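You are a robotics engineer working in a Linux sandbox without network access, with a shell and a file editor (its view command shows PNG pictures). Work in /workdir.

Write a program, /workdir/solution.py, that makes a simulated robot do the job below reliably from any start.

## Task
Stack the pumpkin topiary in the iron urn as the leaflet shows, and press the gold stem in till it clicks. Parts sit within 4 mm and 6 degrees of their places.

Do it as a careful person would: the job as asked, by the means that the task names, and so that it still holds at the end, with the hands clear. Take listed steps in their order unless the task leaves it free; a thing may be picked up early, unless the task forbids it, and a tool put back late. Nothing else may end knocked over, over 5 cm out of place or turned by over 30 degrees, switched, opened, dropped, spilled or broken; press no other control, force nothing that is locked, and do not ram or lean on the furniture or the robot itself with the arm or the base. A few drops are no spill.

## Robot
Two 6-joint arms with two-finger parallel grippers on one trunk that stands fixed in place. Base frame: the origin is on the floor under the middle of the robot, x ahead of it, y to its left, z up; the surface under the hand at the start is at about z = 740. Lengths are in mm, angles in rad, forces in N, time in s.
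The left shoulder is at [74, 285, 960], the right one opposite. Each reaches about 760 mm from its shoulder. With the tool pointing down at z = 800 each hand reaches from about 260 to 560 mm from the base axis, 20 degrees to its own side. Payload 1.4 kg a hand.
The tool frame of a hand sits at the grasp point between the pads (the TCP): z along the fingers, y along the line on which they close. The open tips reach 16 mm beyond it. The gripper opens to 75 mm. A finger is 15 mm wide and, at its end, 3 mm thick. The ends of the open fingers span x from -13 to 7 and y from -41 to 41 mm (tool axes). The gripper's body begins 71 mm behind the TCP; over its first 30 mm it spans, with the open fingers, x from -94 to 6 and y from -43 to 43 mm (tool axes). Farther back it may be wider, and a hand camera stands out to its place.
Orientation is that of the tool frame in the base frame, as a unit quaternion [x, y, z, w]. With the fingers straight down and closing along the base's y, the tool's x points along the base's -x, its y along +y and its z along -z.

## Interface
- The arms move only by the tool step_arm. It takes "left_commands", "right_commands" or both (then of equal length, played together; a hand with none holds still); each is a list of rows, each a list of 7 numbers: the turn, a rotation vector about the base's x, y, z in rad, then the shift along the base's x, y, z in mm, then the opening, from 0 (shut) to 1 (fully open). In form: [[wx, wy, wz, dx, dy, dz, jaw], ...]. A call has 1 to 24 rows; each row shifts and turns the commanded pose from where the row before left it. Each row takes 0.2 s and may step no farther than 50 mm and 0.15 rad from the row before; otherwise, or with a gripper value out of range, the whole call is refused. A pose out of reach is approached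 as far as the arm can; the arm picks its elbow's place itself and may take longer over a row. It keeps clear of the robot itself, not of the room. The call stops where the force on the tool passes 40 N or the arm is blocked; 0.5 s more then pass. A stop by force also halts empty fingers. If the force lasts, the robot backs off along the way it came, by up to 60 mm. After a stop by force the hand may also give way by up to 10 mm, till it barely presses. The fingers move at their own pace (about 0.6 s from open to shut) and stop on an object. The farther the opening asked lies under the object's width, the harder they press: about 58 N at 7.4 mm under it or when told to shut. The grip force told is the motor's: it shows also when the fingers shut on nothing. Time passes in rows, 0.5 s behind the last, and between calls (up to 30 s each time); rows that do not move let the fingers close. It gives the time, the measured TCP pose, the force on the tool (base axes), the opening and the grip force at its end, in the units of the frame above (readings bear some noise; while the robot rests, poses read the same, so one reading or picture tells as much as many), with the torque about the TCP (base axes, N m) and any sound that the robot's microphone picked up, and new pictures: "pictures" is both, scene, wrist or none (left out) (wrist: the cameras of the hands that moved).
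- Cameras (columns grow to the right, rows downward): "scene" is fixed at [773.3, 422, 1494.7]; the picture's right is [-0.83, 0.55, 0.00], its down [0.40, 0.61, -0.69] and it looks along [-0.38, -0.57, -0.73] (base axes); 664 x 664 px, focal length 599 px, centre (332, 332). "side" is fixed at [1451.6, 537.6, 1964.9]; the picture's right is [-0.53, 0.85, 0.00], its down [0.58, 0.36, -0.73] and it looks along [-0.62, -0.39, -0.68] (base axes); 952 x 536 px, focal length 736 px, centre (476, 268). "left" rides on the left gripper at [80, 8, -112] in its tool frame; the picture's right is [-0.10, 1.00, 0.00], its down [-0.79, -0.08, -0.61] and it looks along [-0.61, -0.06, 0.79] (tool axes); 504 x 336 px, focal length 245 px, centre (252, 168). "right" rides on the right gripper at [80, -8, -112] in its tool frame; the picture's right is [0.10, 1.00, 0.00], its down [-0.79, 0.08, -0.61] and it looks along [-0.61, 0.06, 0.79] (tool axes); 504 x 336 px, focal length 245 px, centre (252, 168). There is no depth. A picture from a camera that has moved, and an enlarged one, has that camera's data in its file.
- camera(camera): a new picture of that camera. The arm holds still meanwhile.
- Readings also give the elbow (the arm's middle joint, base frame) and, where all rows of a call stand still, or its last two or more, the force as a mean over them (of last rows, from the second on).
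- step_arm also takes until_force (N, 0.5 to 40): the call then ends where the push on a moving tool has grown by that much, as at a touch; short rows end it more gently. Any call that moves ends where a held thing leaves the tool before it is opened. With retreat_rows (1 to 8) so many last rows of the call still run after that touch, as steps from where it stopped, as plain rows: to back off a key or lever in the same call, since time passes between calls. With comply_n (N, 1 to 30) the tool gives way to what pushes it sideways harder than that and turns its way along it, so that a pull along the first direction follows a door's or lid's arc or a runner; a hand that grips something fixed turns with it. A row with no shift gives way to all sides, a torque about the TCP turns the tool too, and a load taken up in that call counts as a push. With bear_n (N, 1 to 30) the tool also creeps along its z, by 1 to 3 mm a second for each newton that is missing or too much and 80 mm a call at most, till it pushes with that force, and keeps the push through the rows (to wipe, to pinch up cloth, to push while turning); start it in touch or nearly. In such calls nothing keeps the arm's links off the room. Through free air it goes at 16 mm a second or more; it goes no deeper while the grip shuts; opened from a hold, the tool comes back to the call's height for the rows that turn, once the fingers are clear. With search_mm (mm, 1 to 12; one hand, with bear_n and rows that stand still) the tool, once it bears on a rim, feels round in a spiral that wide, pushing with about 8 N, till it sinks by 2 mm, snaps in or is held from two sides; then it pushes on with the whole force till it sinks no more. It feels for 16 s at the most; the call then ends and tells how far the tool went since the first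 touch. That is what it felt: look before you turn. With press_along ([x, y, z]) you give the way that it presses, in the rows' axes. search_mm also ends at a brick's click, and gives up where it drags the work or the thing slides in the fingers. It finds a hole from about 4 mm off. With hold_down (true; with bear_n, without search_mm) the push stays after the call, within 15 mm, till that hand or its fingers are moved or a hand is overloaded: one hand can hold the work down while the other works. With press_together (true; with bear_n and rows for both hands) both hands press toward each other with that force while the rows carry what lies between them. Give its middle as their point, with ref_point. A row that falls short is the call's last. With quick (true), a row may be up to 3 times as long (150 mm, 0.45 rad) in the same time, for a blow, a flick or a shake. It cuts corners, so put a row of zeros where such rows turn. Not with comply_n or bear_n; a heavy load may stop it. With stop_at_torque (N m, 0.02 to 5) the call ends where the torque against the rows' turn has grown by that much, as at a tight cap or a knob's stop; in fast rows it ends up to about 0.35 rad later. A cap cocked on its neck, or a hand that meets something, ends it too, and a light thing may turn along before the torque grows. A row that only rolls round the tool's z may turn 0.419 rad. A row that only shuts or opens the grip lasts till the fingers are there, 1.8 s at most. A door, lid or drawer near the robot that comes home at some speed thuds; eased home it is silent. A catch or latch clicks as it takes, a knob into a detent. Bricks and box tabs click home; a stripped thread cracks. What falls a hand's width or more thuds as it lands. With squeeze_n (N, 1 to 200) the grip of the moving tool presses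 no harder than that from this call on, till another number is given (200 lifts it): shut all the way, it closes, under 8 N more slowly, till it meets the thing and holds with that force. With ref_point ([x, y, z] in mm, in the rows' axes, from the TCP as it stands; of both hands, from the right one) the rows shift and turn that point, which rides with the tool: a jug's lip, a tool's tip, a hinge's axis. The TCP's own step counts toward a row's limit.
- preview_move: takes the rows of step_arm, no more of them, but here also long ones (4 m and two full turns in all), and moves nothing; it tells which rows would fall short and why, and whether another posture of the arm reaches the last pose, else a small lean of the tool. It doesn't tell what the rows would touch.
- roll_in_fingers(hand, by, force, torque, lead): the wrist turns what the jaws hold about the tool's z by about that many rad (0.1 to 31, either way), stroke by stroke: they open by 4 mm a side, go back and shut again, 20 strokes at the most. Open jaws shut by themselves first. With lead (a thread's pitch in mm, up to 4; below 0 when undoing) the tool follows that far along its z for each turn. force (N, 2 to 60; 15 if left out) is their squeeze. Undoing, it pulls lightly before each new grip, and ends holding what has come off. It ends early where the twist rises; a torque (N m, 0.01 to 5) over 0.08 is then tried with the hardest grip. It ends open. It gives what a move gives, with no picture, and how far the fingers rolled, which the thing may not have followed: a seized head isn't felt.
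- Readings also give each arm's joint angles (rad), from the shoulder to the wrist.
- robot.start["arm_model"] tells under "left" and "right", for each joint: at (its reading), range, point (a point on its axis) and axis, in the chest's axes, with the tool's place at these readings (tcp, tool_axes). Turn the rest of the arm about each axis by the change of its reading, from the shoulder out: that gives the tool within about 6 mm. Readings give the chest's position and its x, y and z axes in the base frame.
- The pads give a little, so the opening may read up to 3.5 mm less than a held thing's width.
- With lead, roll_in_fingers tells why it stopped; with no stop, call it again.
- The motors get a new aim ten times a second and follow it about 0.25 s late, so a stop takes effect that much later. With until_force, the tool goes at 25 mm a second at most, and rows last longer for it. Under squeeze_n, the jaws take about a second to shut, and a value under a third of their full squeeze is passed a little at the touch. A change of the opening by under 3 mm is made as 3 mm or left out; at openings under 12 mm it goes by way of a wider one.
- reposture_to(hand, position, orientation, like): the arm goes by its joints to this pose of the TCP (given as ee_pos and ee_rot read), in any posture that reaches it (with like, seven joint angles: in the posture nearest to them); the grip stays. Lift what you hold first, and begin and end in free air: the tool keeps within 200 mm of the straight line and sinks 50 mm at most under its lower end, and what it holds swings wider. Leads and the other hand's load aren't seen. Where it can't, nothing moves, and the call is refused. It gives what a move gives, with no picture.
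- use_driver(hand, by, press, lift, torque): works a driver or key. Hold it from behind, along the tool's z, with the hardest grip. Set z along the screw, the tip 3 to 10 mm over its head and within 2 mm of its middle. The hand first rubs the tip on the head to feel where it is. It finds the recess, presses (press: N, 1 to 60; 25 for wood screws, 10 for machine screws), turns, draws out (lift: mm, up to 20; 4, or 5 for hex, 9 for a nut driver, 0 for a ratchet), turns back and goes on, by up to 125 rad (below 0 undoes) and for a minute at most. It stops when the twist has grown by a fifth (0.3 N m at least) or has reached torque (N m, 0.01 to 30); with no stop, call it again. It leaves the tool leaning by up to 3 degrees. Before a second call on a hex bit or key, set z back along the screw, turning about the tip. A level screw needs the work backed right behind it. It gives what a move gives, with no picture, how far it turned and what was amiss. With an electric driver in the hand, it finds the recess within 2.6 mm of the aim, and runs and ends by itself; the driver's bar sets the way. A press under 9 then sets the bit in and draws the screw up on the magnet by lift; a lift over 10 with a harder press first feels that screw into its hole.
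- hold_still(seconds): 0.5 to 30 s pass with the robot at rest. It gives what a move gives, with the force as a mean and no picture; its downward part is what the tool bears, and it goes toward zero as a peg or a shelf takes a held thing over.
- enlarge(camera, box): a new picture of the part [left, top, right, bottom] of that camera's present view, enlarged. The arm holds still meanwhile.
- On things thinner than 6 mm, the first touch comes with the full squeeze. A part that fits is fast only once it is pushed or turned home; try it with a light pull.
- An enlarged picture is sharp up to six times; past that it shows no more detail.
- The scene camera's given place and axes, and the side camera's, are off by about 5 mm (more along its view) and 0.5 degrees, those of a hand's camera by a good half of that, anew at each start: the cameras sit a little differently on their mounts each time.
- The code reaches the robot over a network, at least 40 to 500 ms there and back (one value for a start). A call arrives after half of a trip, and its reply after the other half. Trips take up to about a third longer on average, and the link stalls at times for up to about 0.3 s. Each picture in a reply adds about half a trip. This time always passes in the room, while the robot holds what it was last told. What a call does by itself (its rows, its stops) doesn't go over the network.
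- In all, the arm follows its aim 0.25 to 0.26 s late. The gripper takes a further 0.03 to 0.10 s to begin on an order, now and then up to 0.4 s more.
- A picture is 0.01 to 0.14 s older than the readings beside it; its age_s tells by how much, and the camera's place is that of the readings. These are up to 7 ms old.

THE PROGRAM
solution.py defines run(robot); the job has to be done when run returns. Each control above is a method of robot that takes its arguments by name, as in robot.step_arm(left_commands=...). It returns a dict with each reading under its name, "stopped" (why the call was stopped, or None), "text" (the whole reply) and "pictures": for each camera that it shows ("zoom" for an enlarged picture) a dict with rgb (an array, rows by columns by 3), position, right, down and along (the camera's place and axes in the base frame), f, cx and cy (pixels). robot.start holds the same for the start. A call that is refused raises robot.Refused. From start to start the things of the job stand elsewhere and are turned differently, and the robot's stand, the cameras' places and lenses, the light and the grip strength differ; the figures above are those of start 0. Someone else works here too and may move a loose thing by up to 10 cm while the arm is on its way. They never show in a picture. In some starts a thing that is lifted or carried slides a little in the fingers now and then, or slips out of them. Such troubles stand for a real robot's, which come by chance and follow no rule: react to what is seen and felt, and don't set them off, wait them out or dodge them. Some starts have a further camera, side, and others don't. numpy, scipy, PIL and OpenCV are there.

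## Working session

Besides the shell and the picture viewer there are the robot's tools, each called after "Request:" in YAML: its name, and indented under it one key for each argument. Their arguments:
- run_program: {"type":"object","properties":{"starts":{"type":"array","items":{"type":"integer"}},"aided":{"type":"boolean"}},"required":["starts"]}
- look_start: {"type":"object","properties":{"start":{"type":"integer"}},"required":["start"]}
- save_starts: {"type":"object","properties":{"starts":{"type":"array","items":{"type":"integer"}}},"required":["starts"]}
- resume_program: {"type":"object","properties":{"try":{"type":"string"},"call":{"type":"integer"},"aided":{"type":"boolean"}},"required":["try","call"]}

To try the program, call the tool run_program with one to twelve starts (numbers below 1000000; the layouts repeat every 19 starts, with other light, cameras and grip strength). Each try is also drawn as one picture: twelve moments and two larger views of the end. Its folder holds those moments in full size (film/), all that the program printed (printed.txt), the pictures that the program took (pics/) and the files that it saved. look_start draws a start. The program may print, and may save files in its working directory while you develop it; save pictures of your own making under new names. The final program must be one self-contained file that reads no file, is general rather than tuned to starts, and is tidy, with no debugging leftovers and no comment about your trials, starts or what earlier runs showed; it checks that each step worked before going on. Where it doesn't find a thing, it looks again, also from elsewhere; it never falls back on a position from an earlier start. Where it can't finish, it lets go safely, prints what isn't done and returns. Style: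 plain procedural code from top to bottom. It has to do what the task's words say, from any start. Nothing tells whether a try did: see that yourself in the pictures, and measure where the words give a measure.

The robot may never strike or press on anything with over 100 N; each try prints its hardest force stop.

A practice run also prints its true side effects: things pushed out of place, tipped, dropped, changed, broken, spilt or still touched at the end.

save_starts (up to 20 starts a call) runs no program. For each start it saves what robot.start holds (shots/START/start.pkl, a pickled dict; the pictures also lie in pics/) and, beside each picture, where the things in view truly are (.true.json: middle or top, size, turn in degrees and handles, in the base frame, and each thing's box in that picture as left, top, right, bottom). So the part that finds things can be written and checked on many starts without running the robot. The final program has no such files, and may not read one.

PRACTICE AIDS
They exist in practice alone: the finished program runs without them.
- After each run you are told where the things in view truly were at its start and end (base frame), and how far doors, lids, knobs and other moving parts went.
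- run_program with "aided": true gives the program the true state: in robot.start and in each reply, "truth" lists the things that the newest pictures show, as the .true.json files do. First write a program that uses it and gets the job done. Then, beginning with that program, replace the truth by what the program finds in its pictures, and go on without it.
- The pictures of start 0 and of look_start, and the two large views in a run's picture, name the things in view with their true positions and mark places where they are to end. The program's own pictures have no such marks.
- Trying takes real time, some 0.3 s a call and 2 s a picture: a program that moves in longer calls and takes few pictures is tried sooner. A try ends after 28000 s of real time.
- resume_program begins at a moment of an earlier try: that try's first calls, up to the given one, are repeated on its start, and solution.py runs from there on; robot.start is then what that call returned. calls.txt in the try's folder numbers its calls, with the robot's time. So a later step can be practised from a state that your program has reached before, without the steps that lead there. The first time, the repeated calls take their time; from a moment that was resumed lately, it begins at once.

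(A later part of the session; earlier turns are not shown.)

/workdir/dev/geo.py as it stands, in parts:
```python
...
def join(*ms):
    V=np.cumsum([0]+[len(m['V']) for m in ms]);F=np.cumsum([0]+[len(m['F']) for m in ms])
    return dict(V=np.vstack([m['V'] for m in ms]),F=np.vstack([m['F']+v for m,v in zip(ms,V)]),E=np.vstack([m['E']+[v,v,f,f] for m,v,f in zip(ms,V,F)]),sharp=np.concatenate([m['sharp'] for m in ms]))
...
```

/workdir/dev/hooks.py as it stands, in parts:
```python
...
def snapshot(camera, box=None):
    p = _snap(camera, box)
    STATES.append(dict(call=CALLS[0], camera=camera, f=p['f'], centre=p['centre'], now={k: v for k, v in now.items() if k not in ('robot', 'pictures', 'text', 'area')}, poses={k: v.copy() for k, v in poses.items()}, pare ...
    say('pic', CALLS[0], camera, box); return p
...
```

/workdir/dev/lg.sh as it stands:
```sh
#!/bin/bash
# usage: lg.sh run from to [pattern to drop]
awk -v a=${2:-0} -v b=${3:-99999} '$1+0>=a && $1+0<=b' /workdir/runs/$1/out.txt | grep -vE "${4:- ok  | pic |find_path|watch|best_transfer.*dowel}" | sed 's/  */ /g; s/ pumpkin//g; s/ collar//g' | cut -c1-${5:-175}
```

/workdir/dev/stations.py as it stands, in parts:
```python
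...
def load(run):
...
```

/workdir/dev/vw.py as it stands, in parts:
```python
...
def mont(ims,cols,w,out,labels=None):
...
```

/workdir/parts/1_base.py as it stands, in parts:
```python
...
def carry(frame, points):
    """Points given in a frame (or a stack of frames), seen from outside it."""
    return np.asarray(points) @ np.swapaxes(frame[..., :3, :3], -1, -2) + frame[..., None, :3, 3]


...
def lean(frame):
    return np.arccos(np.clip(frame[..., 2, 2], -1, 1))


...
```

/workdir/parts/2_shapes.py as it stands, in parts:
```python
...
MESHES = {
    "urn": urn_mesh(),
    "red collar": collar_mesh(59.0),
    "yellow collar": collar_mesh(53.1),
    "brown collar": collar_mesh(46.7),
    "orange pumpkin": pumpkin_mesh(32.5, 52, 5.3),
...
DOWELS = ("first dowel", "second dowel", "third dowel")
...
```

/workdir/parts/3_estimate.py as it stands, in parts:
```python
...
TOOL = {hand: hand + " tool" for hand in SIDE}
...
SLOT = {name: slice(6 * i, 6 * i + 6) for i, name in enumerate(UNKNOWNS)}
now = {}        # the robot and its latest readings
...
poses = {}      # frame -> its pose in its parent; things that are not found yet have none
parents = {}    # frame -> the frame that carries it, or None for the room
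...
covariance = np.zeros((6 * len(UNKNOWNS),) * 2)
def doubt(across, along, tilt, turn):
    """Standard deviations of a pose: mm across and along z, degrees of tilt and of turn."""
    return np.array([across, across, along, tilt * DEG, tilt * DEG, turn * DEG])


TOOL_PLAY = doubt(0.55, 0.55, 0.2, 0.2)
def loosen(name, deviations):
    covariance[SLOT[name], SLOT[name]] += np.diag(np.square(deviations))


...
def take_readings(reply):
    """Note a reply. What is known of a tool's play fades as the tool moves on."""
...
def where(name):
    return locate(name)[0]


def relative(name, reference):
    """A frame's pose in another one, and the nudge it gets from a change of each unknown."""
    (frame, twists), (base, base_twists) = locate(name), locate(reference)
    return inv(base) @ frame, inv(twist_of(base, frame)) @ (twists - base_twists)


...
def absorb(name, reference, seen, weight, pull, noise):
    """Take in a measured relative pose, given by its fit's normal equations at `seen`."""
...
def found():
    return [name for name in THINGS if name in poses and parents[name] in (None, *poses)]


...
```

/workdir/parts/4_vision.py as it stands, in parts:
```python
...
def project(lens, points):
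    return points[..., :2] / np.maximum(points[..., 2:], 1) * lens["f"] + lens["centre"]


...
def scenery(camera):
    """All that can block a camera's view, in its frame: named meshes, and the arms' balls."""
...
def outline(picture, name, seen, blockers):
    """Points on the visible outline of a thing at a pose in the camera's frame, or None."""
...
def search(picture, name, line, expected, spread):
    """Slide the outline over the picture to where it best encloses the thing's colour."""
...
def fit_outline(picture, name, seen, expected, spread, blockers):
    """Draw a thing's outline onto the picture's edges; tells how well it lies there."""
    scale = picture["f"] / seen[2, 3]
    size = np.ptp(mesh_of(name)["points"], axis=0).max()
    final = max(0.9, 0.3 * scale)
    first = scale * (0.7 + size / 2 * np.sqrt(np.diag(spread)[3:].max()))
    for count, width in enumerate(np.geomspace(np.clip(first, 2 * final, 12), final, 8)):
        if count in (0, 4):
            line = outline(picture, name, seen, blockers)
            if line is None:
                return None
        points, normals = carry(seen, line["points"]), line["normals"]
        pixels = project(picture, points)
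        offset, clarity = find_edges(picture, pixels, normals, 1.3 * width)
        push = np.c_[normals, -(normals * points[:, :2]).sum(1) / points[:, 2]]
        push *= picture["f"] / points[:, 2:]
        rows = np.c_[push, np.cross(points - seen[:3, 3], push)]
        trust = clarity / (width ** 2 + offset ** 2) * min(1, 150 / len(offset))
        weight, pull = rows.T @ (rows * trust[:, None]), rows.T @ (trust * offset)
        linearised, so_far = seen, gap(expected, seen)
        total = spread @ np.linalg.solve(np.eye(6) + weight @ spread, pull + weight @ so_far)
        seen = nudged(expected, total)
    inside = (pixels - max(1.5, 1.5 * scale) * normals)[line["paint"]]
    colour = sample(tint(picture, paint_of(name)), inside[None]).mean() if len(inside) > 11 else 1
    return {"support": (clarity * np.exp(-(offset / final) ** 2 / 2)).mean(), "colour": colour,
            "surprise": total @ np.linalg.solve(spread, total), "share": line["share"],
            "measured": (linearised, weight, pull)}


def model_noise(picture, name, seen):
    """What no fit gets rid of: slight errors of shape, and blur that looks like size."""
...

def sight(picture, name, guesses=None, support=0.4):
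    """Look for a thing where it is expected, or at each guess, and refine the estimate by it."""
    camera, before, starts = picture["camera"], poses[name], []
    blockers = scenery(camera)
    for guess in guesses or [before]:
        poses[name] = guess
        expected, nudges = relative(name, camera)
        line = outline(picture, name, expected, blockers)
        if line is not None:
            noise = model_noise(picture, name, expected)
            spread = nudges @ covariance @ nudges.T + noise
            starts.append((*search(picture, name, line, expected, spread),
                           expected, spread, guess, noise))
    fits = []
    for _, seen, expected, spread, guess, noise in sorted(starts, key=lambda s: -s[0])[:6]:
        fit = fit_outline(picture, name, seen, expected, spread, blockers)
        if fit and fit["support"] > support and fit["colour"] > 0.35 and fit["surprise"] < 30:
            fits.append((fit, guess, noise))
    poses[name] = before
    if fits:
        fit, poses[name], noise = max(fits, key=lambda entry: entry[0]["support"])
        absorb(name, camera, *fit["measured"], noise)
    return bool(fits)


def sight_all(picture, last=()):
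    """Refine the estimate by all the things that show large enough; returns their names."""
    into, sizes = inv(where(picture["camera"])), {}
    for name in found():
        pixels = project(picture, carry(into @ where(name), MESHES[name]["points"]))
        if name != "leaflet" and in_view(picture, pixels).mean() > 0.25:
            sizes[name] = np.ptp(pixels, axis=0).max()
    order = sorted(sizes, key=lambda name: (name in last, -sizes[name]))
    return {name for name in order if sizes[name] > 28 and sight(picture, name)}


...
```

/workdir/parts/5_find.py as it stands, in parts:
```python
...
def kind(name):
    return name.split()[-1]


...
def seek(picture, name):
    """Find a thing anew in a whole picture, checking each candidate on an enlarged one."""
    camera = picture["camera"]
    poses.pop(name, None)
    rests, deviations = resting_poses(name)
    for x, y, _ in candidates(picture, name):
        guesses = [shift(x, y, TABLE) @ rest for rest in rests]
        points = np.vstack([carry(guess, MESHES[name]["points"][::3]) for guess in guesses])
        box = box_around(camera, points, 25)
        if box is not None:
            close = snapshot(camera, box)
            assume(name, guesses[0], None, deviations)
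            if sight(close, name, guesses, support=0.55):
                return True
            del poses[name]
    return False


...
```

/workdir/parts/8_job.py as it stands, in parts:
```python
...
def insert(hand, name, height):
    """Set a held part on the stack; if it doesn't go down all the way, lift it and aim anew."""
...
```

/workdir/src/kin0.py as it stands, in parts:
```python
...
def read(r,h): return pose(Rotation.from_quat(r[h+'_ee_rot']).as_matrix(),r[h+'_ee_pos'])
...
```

```bash
cd /workdir && python - <<'P'
import re
s=open('parts/4_vision.py').read()
a=s.index('def sight(picture'); b=s.index('def sight_all')
new='''def best_fit(picture, name, guesses, slack, blockers):
    """The best fit of a thing's outline near any of the guesses, given extra slack; or None."""
    before, starts, fits = poses[name], [], []
    for guess in guesses:
        poses[name] = guess
        expected, nudges = relative(name, picture["camera"])
        line = outline(picture, name, expected, blockers)
        if line is not None:
            noise, own = model_noise(picture, name, expected), nudges[:, SLOT[name]] * slack
            spread = nudges @ covariance @ nudges.T + own @ own.T + noise
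            starts.append((*search(picture, name, line, expected, spread),
                           expected, spread, guess, noise))
    poses[name] = before
    for _, seen, expected, spread, guess, noise in sorted(starts, key=lambda start: -start[0])[:6]:
        fit = fit_outline(picture, name, seen, expected, spread, blockers)
        if fit:
            fits.append({**fit, "guess": guess, "noise": noise, "slack": slack})
    return max(fits, key=lambda fit: fit["merit"] - (fit["surprise"] > 30), default=None)


def freedom(name):
    """How far a thing may shift unnoticed: in the fingers, on a support or on the table."""
    if name in TOOL.values():
        return TOOL_PLAY
    if parents[name] in TOOL.values():
        return doubt(2, 2, 7, 7)
    if parents[name]:
        return doubt(0.8, 0.5, 1.2, 5)
    return doubt(3, 0.5, 8, 8) if kind(name) in ("stem", "dowel") else doubt(2.5, 0, 0, 4)


def accept(picture, name, fit):
    poses[name] = fit["guess"]
    loosen(name, fit["slack"])
    absorb(name, picture["camera"], *fit["measured"], fit["noise"])


def sight(picture, name):
    """Look for a thing where it is expected, and refine the estimate by it if it is there."""
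    blockers = scenery(picture["camera"])
    fit = best_fit(picture, name, [poses[name]], np.zeros(6), blockers)
    if fit and (fit["surprise"] > 12 or fit["support"] < 0.6):
        shifted = best_fit(picture, name, [poses[name]], freedom(name), blockers)
        if fit["surprise"] > 12 or (shifted and shifted["support"] > fit["support"] + 0.1):
            fit = shifted
    if not fit or fit["merit"] < 0.6 + 0.05 * fit["slack"].any() or fit["surprise"] > 25:
        return False
    accept(picture, name, fit)
    return True


'''
s=s[:a]+new+s[b:]
s=s.replace('''    return {"support": (clarity * np.exp(-(offset / final) ** 2 / 2)).mean(), "colour": colour,
            "surprise": total @ np.linalg.solve(spread, total), "share": line["share"],
            "measured": (linearised, weight, pull)}''','''    support = (clarity * np.exp(-(offset / final) ** 2 / 2)).mean()
    return {"support": support, "colour": colour, "merit": support + 0.5 * min(colour, 0.4),
            "surprise": total @ np.linalg.solve(spread, total), "share": line["share"],
            "measured": (linearised, weight, pull)}''')
open('parts/4_vision.py','w').write(s)
s=open('parts/5_find.py').read()
s=s.replace('''            if sight(close, name, guesses, support=0.55):
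                return True
''','''            fit = best_fit(close, name, guesses, np.zeros(6), scenery(camera))
            if fit and fit["support"] > 0.55 and fit["colour"] > 0.35 and fit["surprise"] < 30:
                accept(close, name, fit)
                return True
''')
open('parts/5_find.py','w').write(s)
P
cat dev/vw.py | head -60; ls runs/010_start2/pics | tail -8; dev/lg.sh 010_start2 796 850 "find_path|watch|best_transfer.*dowel|step|reach" 120 | head -70
```

```text
import pickle,cv2,numpy as np
def mont(ims,cols,w,out,labels=None):
    ims=[cv2.resize(i,(w,int(i.shape[0]*w/i.shape[1])),interpolation=cv2.INTER_AREA if i.shape[1]>w else cv2.INTER_CUBIC) for i in ims]
    if labels:
        ims=[i.copy() for i in ims]
        for i,l in zip(ims,labels): cv2.putText(i,str(l),(3,14),0,0.45,(255,255,0),1)
    h=max(i.shape[0] for i in ims)
    ims=[np.pad(i,((0,h-i.shape[0]),(0,0),(0,0))) for i in ims]
    while len(ims)%cols: ims.append(np.zeros_like(ims[0]))
    cv2.imwrite('/workdir/v/'+out,np.vstack([np.hstack(ims[k:k+cols]) for k in range(0,len(ims),cols)])[:,:,::-1])
904_zoom.json
904_zoom.png
911_zoom.json
911_zoom.png
912_zoom.json
912_zoom.png
913_zoom.json
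913_zoom.png
 797.2 - set_jaw right 25.00 = None tcp [ 267.7 -132.5 1050.8] F [-0.1, 0.4, -0.6] open 25.2 
 802.6 - travel right [ 0.29 0.65 1.87 0.62 -0.39 1.75] = True tcp [ 461.2 -287.7 799.2] F [-0.4, -0.5, 1.0] open 25.2 
 802.6 pic 729 right [175, 84, 323, 183]
 802.6 ok gold stem sup 0.80 col 0.77 sur 13.8 sh 1.00 e[ 7.8 4.1 -1. ] t107/106
 805.9 pic 733 right [169, 88, 334, 198]
 805.9 ok gold stem sup 0.84 col 0.75 sur 2.2 sh 1.00 e[ 7.8 4.1 -1.1] t107/106
 812.9 - set_jaw right 0 = None tcp [ 464. -289.6 759. ] F [-0.7, -0.2, 3.1] open 10.5 
 816.7 < pick = True 
 816.7 > insert right gold stem 278
 816.7 > line_up right gold stem 278
 825.8 - travel right [ 1.07 0.2 1.97 -0.48 -0.73 -0.1 ] = True tcp [ 386.6 88.6 1059.5] F [0.4, -0.5, 1.0] open 10.5 
 827.5 pic 748 right [81, 0, 449, 246]
 827.5 ok green sup 0.64 col 0.79 sur 2.0 sh 0.85 e[-11.1 1.7 -1. ] t0/0
 827.5 ok gold stem sup 0.71 col 0.70 sur 12.0 sh 0.82 e[-5.8 5.3 1.2] t9/10
 827.5 pic 749 left [197, 46, 311, 122]
 827.5 ok brown sup 0.62 col 0.69 sur 12.0 sh 0.54 e[-11.8 1.8 -1. ] t0/0
 827.5 ok green sup 0.68 col 0.90 sur 2.6 sh 1.00 e[-10.8 1.9 -0.9] t0/0
 827.5 NO gold stem sup 0.73 col 0.78 sur 42.6 sh 0.78 e[-5.6 5.4 1.3] t9/10
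 827.5 pic 750 scene [248, 148, 359, 258]
 827.5 ok brown sup 0.81 col 0.89 sur 1.7 sh 0.61 e[-11.8 1.8 -1. ] t0/0
 827.5 ok white sup 0.52 col 0.42 sur 5.5 sh 0.23 e[-11.5 2.6 -0.8] t0/0
 827.5 ok green sup 0.80 col 0.73 sur 6.1 sh 0.95 e[-11.1 2.1 -0.8] t0/0
 827.5 NO gold stem sup 0.47 col 0.53 sur 35.6 sh 0.75 e[-5.8 5.6 1.4] t9/10
 830.0 pic 752 right [99, 0, 466, 245]
 830.0 ok green sup 0.77 col 0.82 sur 7.9 sh 0.74 e[-11.1 2.1 -0.9] t0/0
 830.0 ok gold stem sup 0.83 col 0.68 sur 1.5 sh 0.81 e[-6.6 5.3 2.2] t2/3
 830.0 pic 753 left [192, 44, 313, 124]
 830.0 ok brown sup 0.64 col 0.71 sur 7.6 sh 0.51 e[-11.8 1.8 -1. ] t0/0
 830.0 ok green sup 0.67 col 0.89 sur 1.8 sh 1.00 e[-11.1 2.1 -0.8] t0/0
 830.0 NO gold stem sup 0.15 col 0.46 sur 13.8 sh 0.85 e[-6.6 5.2 2.3] t2/3
 830.0 pic 754 scene [248, 147, 358, 258]
 830.0 ok brown sup 0.81 col 0.88 sur 1.6 sh 0.61 e[-11.8 1.8 -1. ] t0/0
 830.0 ok white sup 0.53 col 0.40 sur 5.2 sh 0.22 e[-11.4 2.6 -0.8] t0/0
 830.0 ok green sup 0.79 col 0.68 sur 3.1 sh 0.94 e[-11.1 2.1 -0.8] t0/0
 830.0 NO gold stem sup 0.34 col 0.53 sur 32.6 sh 0.81 e[-6.6 5.3 2.3] t2/3
 836.1 pic 761 right [118, 0, 438, 213]
 836.1 ok brown sup 0.62 col 0.47 sur 12.9 sh 0.64 e[-11.7 1.7 -1. ] t0/0
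 836.1 ok green sup 0.66 col 0.73 sur 1.3 sh 0.72 e[-11.1 2.1 -0.8] t0/0
 836.1 ok gold stem sup 0.83 col 0.67 sur 0.4 sh 0.71 e[-5.7 4.6 2.5] t0/3
 836.1 pic 762 left [192, 43, 306, 119]
 836.1 ok brown sup 0.66 col 0.71 sur 5.3 sh 0.51 e[-11.7 1.7 -1. ] t0/0
 836.1 ok green sup 0.67 col 0.87 sur 2.1 sh 1.00 e[-11.1 2. -0.8] t0/0
 836.1 NO gold stem sup 0.19 col 0.36 sur 4.5 sh 0.86 e[-5.7 4.6 2.5] t0/3
 836.1 pic 763 scene [248, 150, 358, 261]
 836.1 ok yellow sup 0.90 col 0.84 sur 0.3 sh 0.18 e[-11.3 2.4 -0.9] t0/0
 836.1 ok brown sup 0.80 col 0.88 sur 0.9 sh 0.63 e[-11.7 1.7 -1. ] t0/0
 836.1 ok white sup 0.52 col 0.38 sur 3.9 sh 0.28 e[-11.4 2.6 -0.8] t0/0
 836.1 ok green sup 0.82 col 0.67 sur 2.7 sh 0.82 e[-11.1 2. -0.8] t0/0
 836.1 NO gold stem sup 0.20 col 0.31 sur 7.7 sh 0.82 e[-5.7 4.6 2.5] t0/3
 836.1 < line_up = P[ 397.9 94.8 1018. ]/0/148 [2.1s]
 842.1 > lower right gold stem P[ 397.9 94.8 1018. ]/0/148 10.20
 847.1 < lower = [-0.67 -0.47 -8.42 -0.03 0.01 0. ] tcp [ 380.5 88.2 1042.7] F [0.2, -0.8, 1.9] open 10.5 off [ 0.8 0.5 
 850.0 > line_up right gold stem 278
```

```bash
cd /workdir && cat > dev/rp.py <<'P'
"""replay helper: from rp import *; R=Run('010_start2'); p=R.load(748)"""
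import sys,pickle,glob,json,numpy as np,cv2
from PIL import Image
np.set_printoptions(precision=2, suppress=True, linewidth=200)
src="\n\n".join(open(f).read() for f in sorted(glob.glob('/workdir/parts/[0-9]_*.py')))
exec(compile(src,'sol','exec'))
sys.path.insert(0,'/workdir/dev')
from vw import mont
class Fake:
    def camera(s,camera): return {"pictures":{camera:s.shot}}
    def enlarge(s,camera,box): return {"pictures":{"zoom":s.shot}}
class Run:
    def __init__(s,run):
        s.run=run; s.S={st['call']:st for st in pickle.load(open(f'/workdir/runs/{run}/states.pkl','rb'))}
    def restore(s,call):
        st=s.S[call]
        for t,k in ((poses,'poses'),(parents,'parents'),(errors,'errors'),(lenses,'lenses')):
            t.clear(); t.update({a:(b.copy() if hasattr(b,'copy') else b) for a,b in st[k].items()})
        covariance[:]=0; covariance[np.triu_indices(len(covariance))]=st['cov']; covariance[:]+=np.triu(covariance,1).T
        now.clear(); now.update(st['now'])
        if len(found())>5: now['area']=ConvexHull([where(n)[:2,3] for n in found()]) if 'area_pts' not in st else ConvexHull(st['area_pts'])
    def pic(s,call,restore=True):
        st=s.S[call]
        if restore: s.restore(call)
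        else: take_readings({k:v for k,v in st['now'].items() if k.startswith(('left_','right_','time','truth'))})
        f=[x for x in glob.glob(f'/workdir/runs/{s.run}/pics/{call:03d}_*.png')][0]
        rgb=np.array(Image.open(f).convert('RGB')); r=Fake(); r.shot=dict(rgb=rgb,f=st['f'],cx=st['centre'][0],cy=st['centre'][1]); now['robot']=r
        p=snapshot(st['camera']); p['rgb']=rgb; return p
def draw(p,names=None,k=1):
    im=cv2.resize(p['rgb'],None,fx=k,fy=k,interpolation=cv2.INTER_CUBIC); b=scenery(p['camera'])
    for n in names or found():
        e=relative(n,p['camera'])[0]; l=outline(p,n,e,b)
        if l:
            for u,v in project(p,carry(e,l['points']))*k: cv2.circle(im,(int(u),int(v)),0,(0,255,255),-1)
    return im
TN = {'iron topiary urn': 'urn', 'red leaf collar': 'red collar', 'yellow leaf collar': 'yellow collar', 'brown leaf collar': 'brown collar', 'large orange stacking pumpkin': 'orange pumpkin', 'medium white stacking pumpkin': 'white pumpkin', 'small green stacking pumpkin': 'green pumpkin', 'topiary leaflet': 'leaflet'}
def middle(n):
    P = MESHES[n]['points']; c = (P.min(0) + P.max(0)) / 2 if kind(n) != 'stem' else np.array([2, 0, 13.3])
    return carry(where(n), [c])[0]
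def err(n):
    T = now.get('truth') or []; T = T['things'] if isinstance(T, dict) else T
    ts = [t for t in T if TN.get(t['name'], t['name']) == ('dowel' if n in DOWELS else n)]
    if not ts or n not in found(): return ''
    t = min(ts, key=lambda t: norm(t['centre'] - middle(n)))
    return 'e%s t%d/%d' % ((middle(n) - t['centre']).round(1), np.degrees(lean(where(n))), t['tilt'])
VERB=[True]
_bf=best_fit
def best_fit(p,name,g,slack,b):
    f=_bf(p,name,g,slack,b)
    if f and VERB[0] in (True,name): print('     fit',name,'slack' if slack.any() else 'tight','sup %.2f col %.2f sur %.1f sh %.2f'%(f['support'],f['colour'],f['surprise'],f['share']))
    return f
P
cat > dev/r1.py <<'P'
exec(open('/workdir/dev/rp.py').read())
R=Run('010_start2'); VERB[0]='gold stem'; ims=[]
for i,c in enumerate((748,749,750,752,753,754)):
    p=R.pic(c,i==0)
    if c==752: loosen('gold stem',doubt(1.5,1.5,3,3))
    r=sight_all(p,('gold stem','green pumpkin')); print(c,p['camera'],r,err('gold stem'),err('green pumpkin'),relative('gold stem','right tool')[0][:3,3])
    ims.append(draw(p))
mont(ims,3,500,'a.png')
P
python dev/r1.py
```

```text
Traceback (most recent call last):
  File "/workdir/dev/r1.py", line 4, in <module>
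    p=R.pic(c,i==0)
  File "<string>", line 26, in pic
IndexError: list index out of range
```

View /workdir/v/a.png

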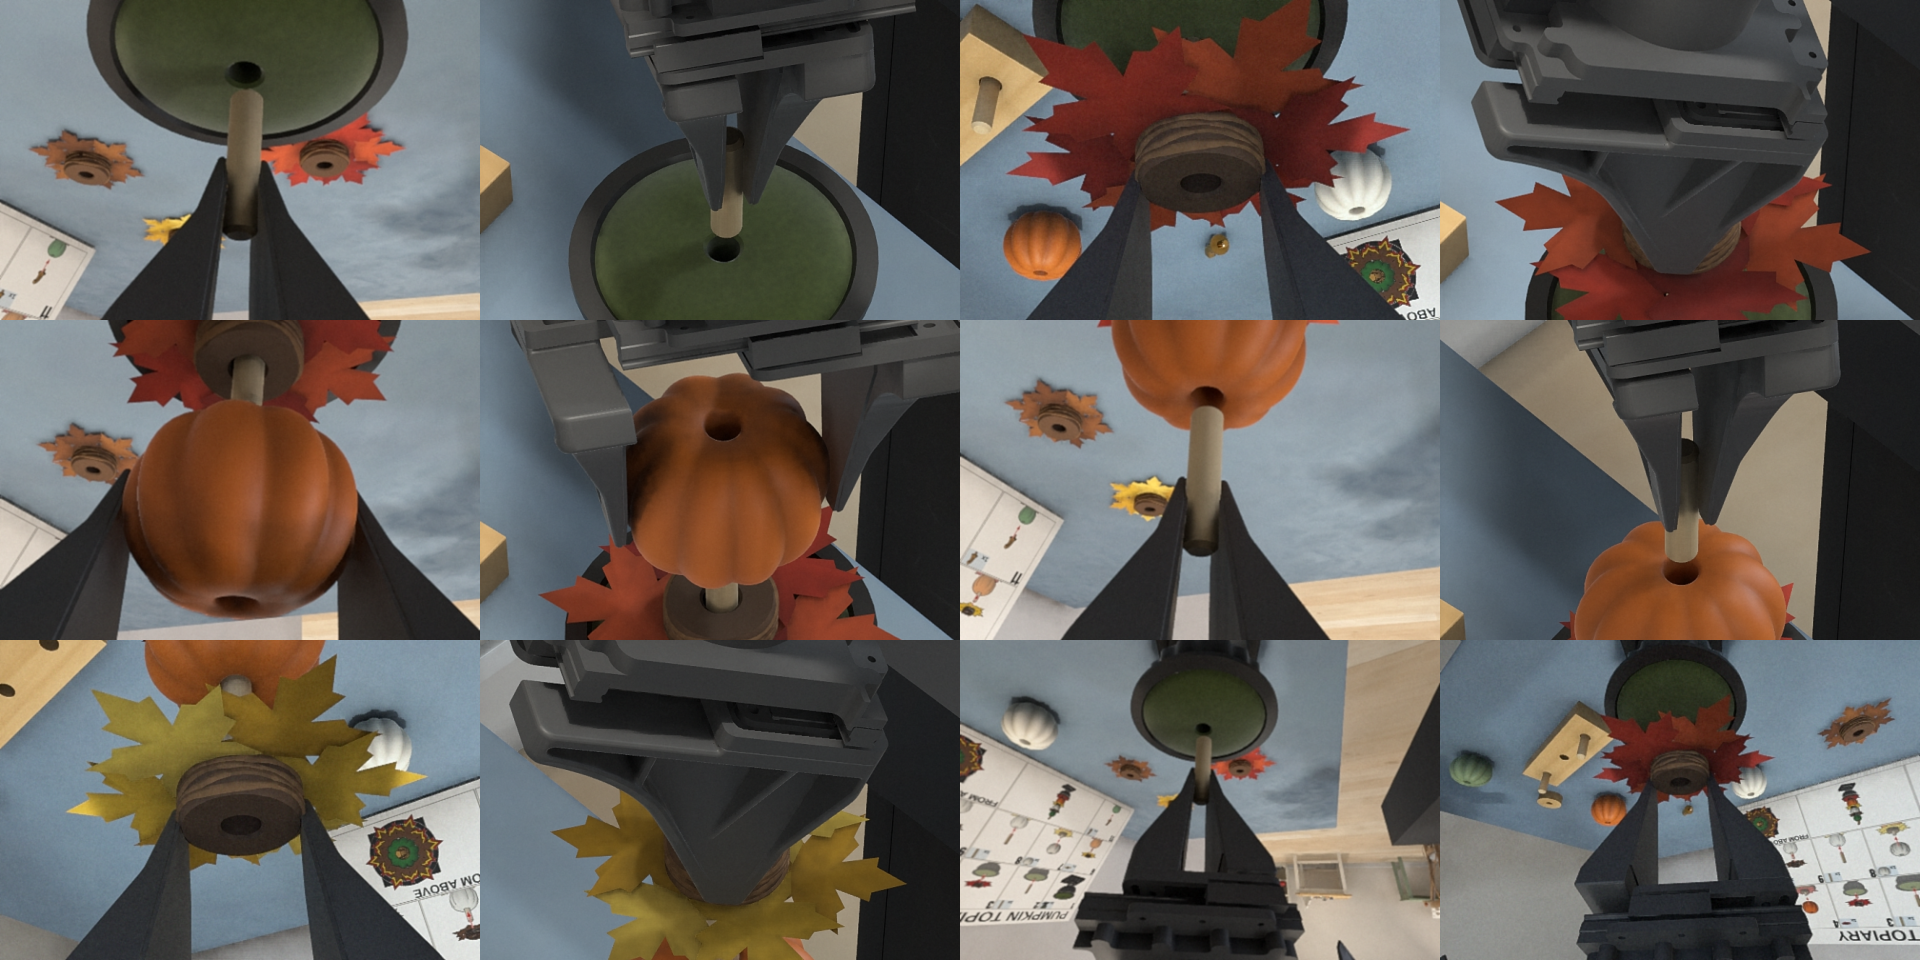

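```bash
cd /workdir && ls runs/010_start2/pics | grep png | tr '\n' ' ' | cut -c1-900; echo; grep " pic " runs/010_start2/out.txt | awk '{printf "%s:%s ", $3,$4}' | cut -c1-900; echo; ls runs/010_start2/pics | grep -c png;  grep -c " pic " runs/010_start2/out.txt; tail -5 runs/010_start2/calls.txt | cut -c1-200; cat runs/010_start2/pics/913_zoom.json | cut -c1-400
```

```text
000_left.png 000_right.png 000_scene.png 000_side.png 001_scene.png 002_right.png 003_left.png 004_side.png 005_zoom.png 006_zoom.png 007_zoom.png 008_zoom.png 009_zoom.png 010_zoom.png 011_zoom.png 012_zoom.png 013_zoom.png 014_zoom.png 020_left.png 024_right.png 030_zoom.png 035_zoom.png 056_zoom.png 057_zoom.png 058_zoom.png 061_zoom.png 062_zoom.png 063_zoom.png 065_zoom.png 066_zoom.png 067_zoom.png 091_zoom.png 092_zoom.png 097_zoom.png 101_zoom.png 113_zoom.png 114_zoom.png 115_zoom.png 119_zoom.png 120_zoom.png 121_zoom.png 128_zoom.png 129_zoom.png 130_zoom.png 155_zoom.png 156_zoom.png 161_zoom.png 165_zoom.png 180_zoom.png 181_zoom.png 182_zoom.png 184_zoom.png 185_zoom.png 186_zoom.png 193_zoom.png 194_zoom.png 195_zoom.png 217_zoom.png 218_zoom.png 223_zoom.png 228_zoom.png 242_zoom.png 243_zoom.png 244_zoom.png 246_zoom.png 247_zoom.png 248_zoom.png 256_zoom.png 257_zoom.pn

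1:scene 2:right 3:left 4:side 5:scene 6:scene 7:scene 8:scene 9:scene 10:scene 11:scene 12:scene 13:scene 14:scene 18:left 21:right 25:right 29:right 47:right 48:left 49:scene 51:right 52:left 53:scene 55:right 56:left 57:scene 77:left 78:right 82:left 85:left 95:left 96:right 97:scene 101:left 102:right 103:scene 109:left 110:right 111:scene 133:left 134:right 138:right 141:right 154:right 155:left 156:scene 158:right 159:left 160:scene 167:right 168:left 169:scene 189:left 190:right 194:right 198:right 211:right 212:left 213:scene 215:right 216:left 217:scene 224:right 225:left 226:scene 245:left 246:right 249:left 257:left 271:left 272:right 273:scene 275:left 276:right 277:scene 280:left 281:right 282:scene 304:left 305:right 310:right 314:right 321:left 322:left 330:left 336:right 340:right 345:right 352:right 366:right 367:left 368:scene 371:right 372:left 373:scene 380:right 381:l

221
217
866 914.0 s step_arm
867 914.8 s step_arm
868 915.8 s step_arm
869 916.5 s step_arm
870 917.9 s step_arm
{"position": [594.0, -523.4, 1760.3], "right": [0.9713, 0.238, 0.0], "down": [0.202, -0.8244, -0.5288], "along": [-0.1258, 0.5136, -0.8488], "f": 4689.1, "cx": 507.1, "cy": 1098.6, "age_s": 0.041}
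```

```bash
cd /workdir && python - <<'P'
s=open('dev/rp.py').read()
s=s.replace("""f=[x for x in glob.glob(f'/workdir/runs/{s.run}/pics/{call:03d}_*.png')][0]""","""f=sorted([x for x in glob.glob(f'/workdir/runs/{s.run}/pics/*.png') if '/000_' not in x],key=lambda x:int(x.split('/')[-1].split('_')[0]))[sorted(s.S).index(call)]""")
open('dev/rp.py','w').write(s)
P
python dev/r1.py
```

```text
     fit gold stem tight sup 0.71 col 0.70 sur 12.0 sh 0.82
748 right {'gold stem', 'green pumpkin'} e[-5.8  5.3  1.2] t9/10 e[-11.1   1.7  -1. ] t0/0 [13.17  2.49 18.13]
     fit gold stem tight sup 0.73 col 0.78 sur 42.6 sh 0.78
     fit gold stem slack sup 0.81 col 0.75 sur 13.5 sh 0.80
749 left {'gold stem', 'green pumpkin', 'brown collar'} e[-8.2 -0.5 -1.1] t9/10 e[-10.8   1.8  -0.9] t0/0 [15.9  -1.33 14.53]
     fit gold stem tight sup 0.79 col 0.71 sur 25.7 sh 0.68
     fit gold stem slack sup 0.88 col 0.75 sur 3.8 sh 0.73
750 scene {'gold stem', 'white pumpkin', 'brown collar', 'green pumpkin'} e[-10.2   0.8   0.7] t15/10 e[-11.1   2.1  -0.8] t0/0 [14.2   1.71 12.78]
     fit gold stem tight sup 0.82 col 0.69 sur 7.3 sh 0.80
752 right {'gold stem', 'green pumpkin'} e[-9.6  2.3  0.7] t4/3 e[-11.1   2.1  -0.9] t0/0 [14.25  1.98 15.84]
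     fit gold stem tight sup 0.80 col 0.71 sur 16.7 sh 0.83
     fit gold stem slack sup 0.83 col 0.70 sur 5.6 sh 0.82
753 left {'gold stem', 'green pumpkin', 'brown collar'} e[-8.5 -1.7 -0.9] t10/3 e[-11.1   2.1  -0.8] t0/0 [16.2  -0.55 15.03]
     fit gold stem tight sup 0.84 col 0.81 sur 8.1 sh 0.75
754 scene {'gold stem', 'white pumpkin', 'brown collar', 'green pumpkin'} e[-10.6   0.9  -0.5] t10/3 e[-11.1   2.1  -0.8] t0/0 [15.48  2.54 14.14]
```

View /workdir/v/a.png

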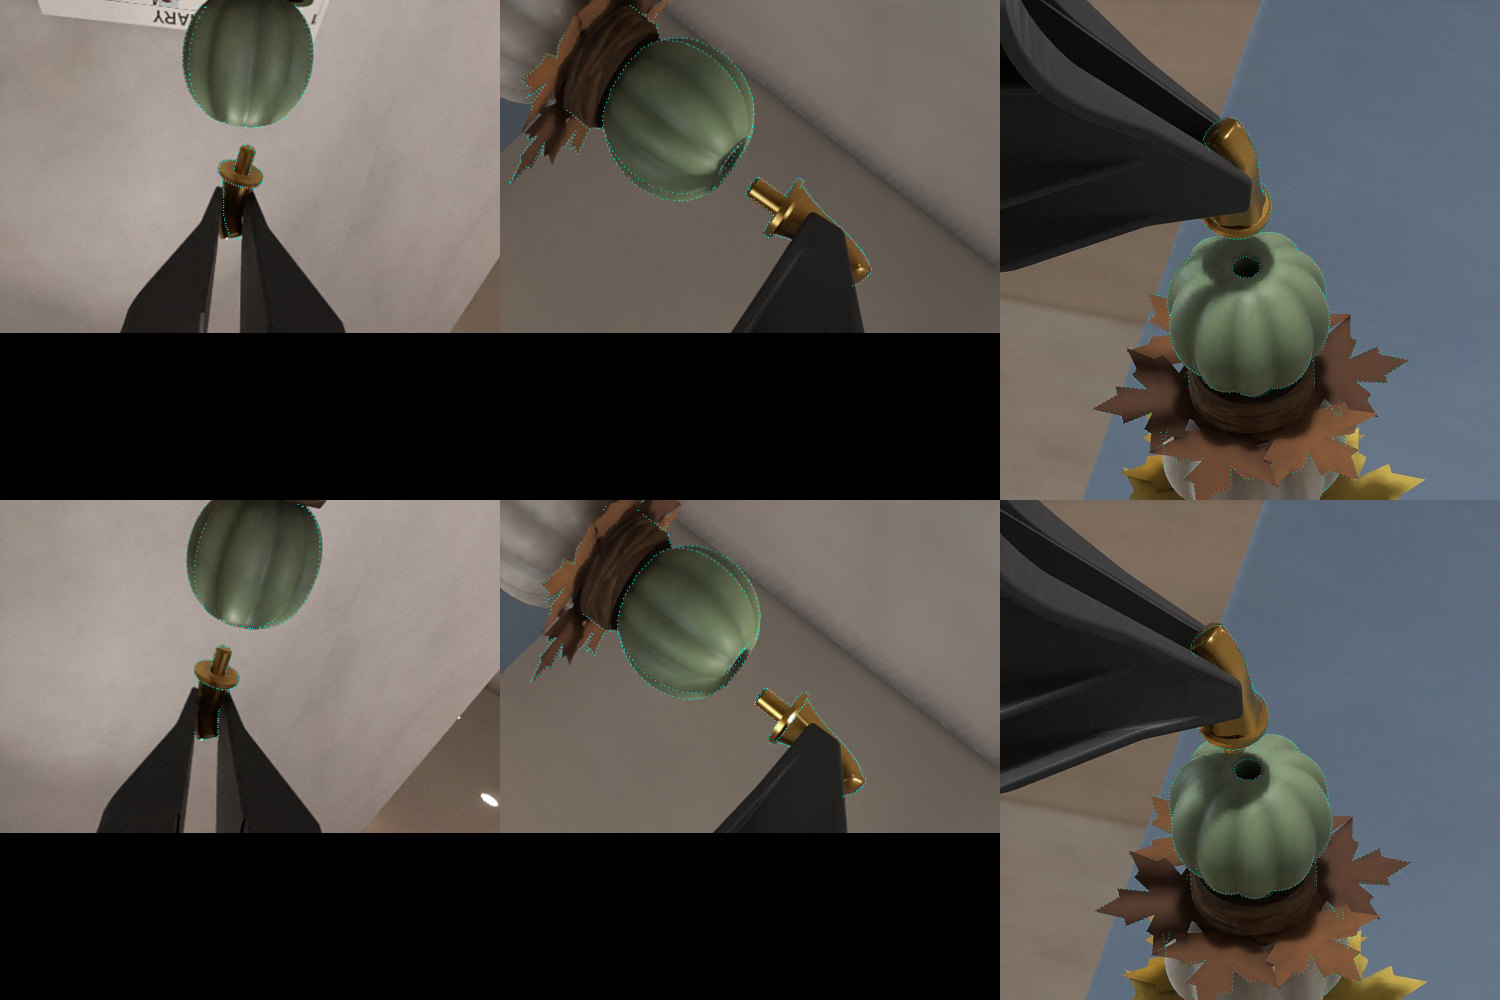

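```bash
cd /workdir && cat > dev/r2.py <<'P'
exec(open('/workdir/dev/rp.py').read())
R=Run('010_start2'); VERB[0]=None; ims=[]
for i,c in enumerate((748,749,750,761,762,763)):
    p=R.pic(c,i==0)
    loosen('gold stem',doubt(2,2,7,7))
    r=sight_all(p,('gold stem','green pumpkin')); 
    loosen('gold stem',doubt(2,2,7,7)); sight(p,'gold stem')
    im=draw(p,['gold stem'],3); e=relative('gold stem',p['camera'])[0]; u,v=project(p,carry(e,[(2,0,10)]))[0]*3; h=int(30*p['f']/e[2,3]*3)
    print(p['rgb'].shape,p['f']/e[2,3])
    ims.append(np.pad(im,((h,h),(h,h),(0,0)))[int(v):int(v)+2*h,int(u):int(u)+2*h])
mont(ims,3,560,'a.png')
P
python dev/r2.py; cat dev/sf.py | head -80
```

```text
(336, 504, 3) 2.273563390506302
(336, 504, 3) 3.2074086167626645
(664, 664, 3) 4.882152965083057
(336, 504, 3) 2.6715153150183353
(336, 504, 3) 3.202891205314857
(664, 664, 3) 4.82882459527054
from scipy.spatial import cKDTree
def shapefit(views,setp,p,sd,iters=4,width=None):
    """views: dicts with pic,name,expected,spread,seen,blockers,pre(callable). p: params"""
    p0=p.copy()
    for it in range(iters):
        H=np.diag(1/sd**2);b=(p0-p)/sd**2;res=[];D=[];sup=[]
        for v in views:
            v['pre']();setp(p);pic=v['pic'];n=v['name']
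            fit=fit_outline(pic,n,v['seen'],v['expected'],v['spread'],v['blockers'])
            if fit is None: continue
            seen=v['seen']=fit['measured'][0];sup.append(fit['support']);D.append(gap(v['expected'],seen))
            l=outline(pic,n,seen,v['blockers']);P=carry(seen,l['points']);N=l['normals'];px=project(pic,P)
            sc=pic['f']/seen[2,3];w=max(1.0,.3*sc)*(2.5 if it<iters//2 else 1.3)
            off,cl=find_edges(pic,px,N,w*1.3)
            push=np.c_[N,-(N*P[:,:2]).sum(1)/P[:,2]]*pic['f']/P[:,2:];A=np.c_[push,np.cross(P-seen[:3,3],push)]
            B=np.zeros((len(P),len(p)))
            for j in range(len(p)):
                q=p.copy();e=sd[j]*.15;q[j]+=e;setp(q);l2=outline(pic,n,seen,v['blockers']);p2=project(pic,carry(seen,l2['points']))
                d,k=cKDTree(np.c_[p2,l2['normals']*4]).query(np.c_[px,N*4]);ok=(l2['normals'][k]*N).sum(1)>.97
                B[:,j]=np.where(ok,((p2[k]-px)*(N+l2['normals'][k])/2).sum(1)/e,0)
            t=cl/(w*w+off**2)*min(1,150/len(off));Si=inv(v['spread'])
            AA=A.T@(A*t[:,None])+Si;AB=A.T@(B*t[:,None]);a=A.T@(t*off)-Si@D[-1]
            H+=B.T@(B*t[:,None])-AB.T@np.linalg.solve(AA,AB);b+=B.T@(t*off)-AB.T@np.linalg.solve(AA,a)
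            res.append(off[cl>.5]/sc)
        p=p+np.linalg.solve(H,b);D=np.array(D)*[1,1,1,57,57,57]
        print(it,'res %.3f'%np.median(np.abs(np.concatenate(res))),'sup %.2f'%np.mean(sup),'mean',D.mean(0),'sd',D.std(0),flush=True)
    setp(p);return p
```

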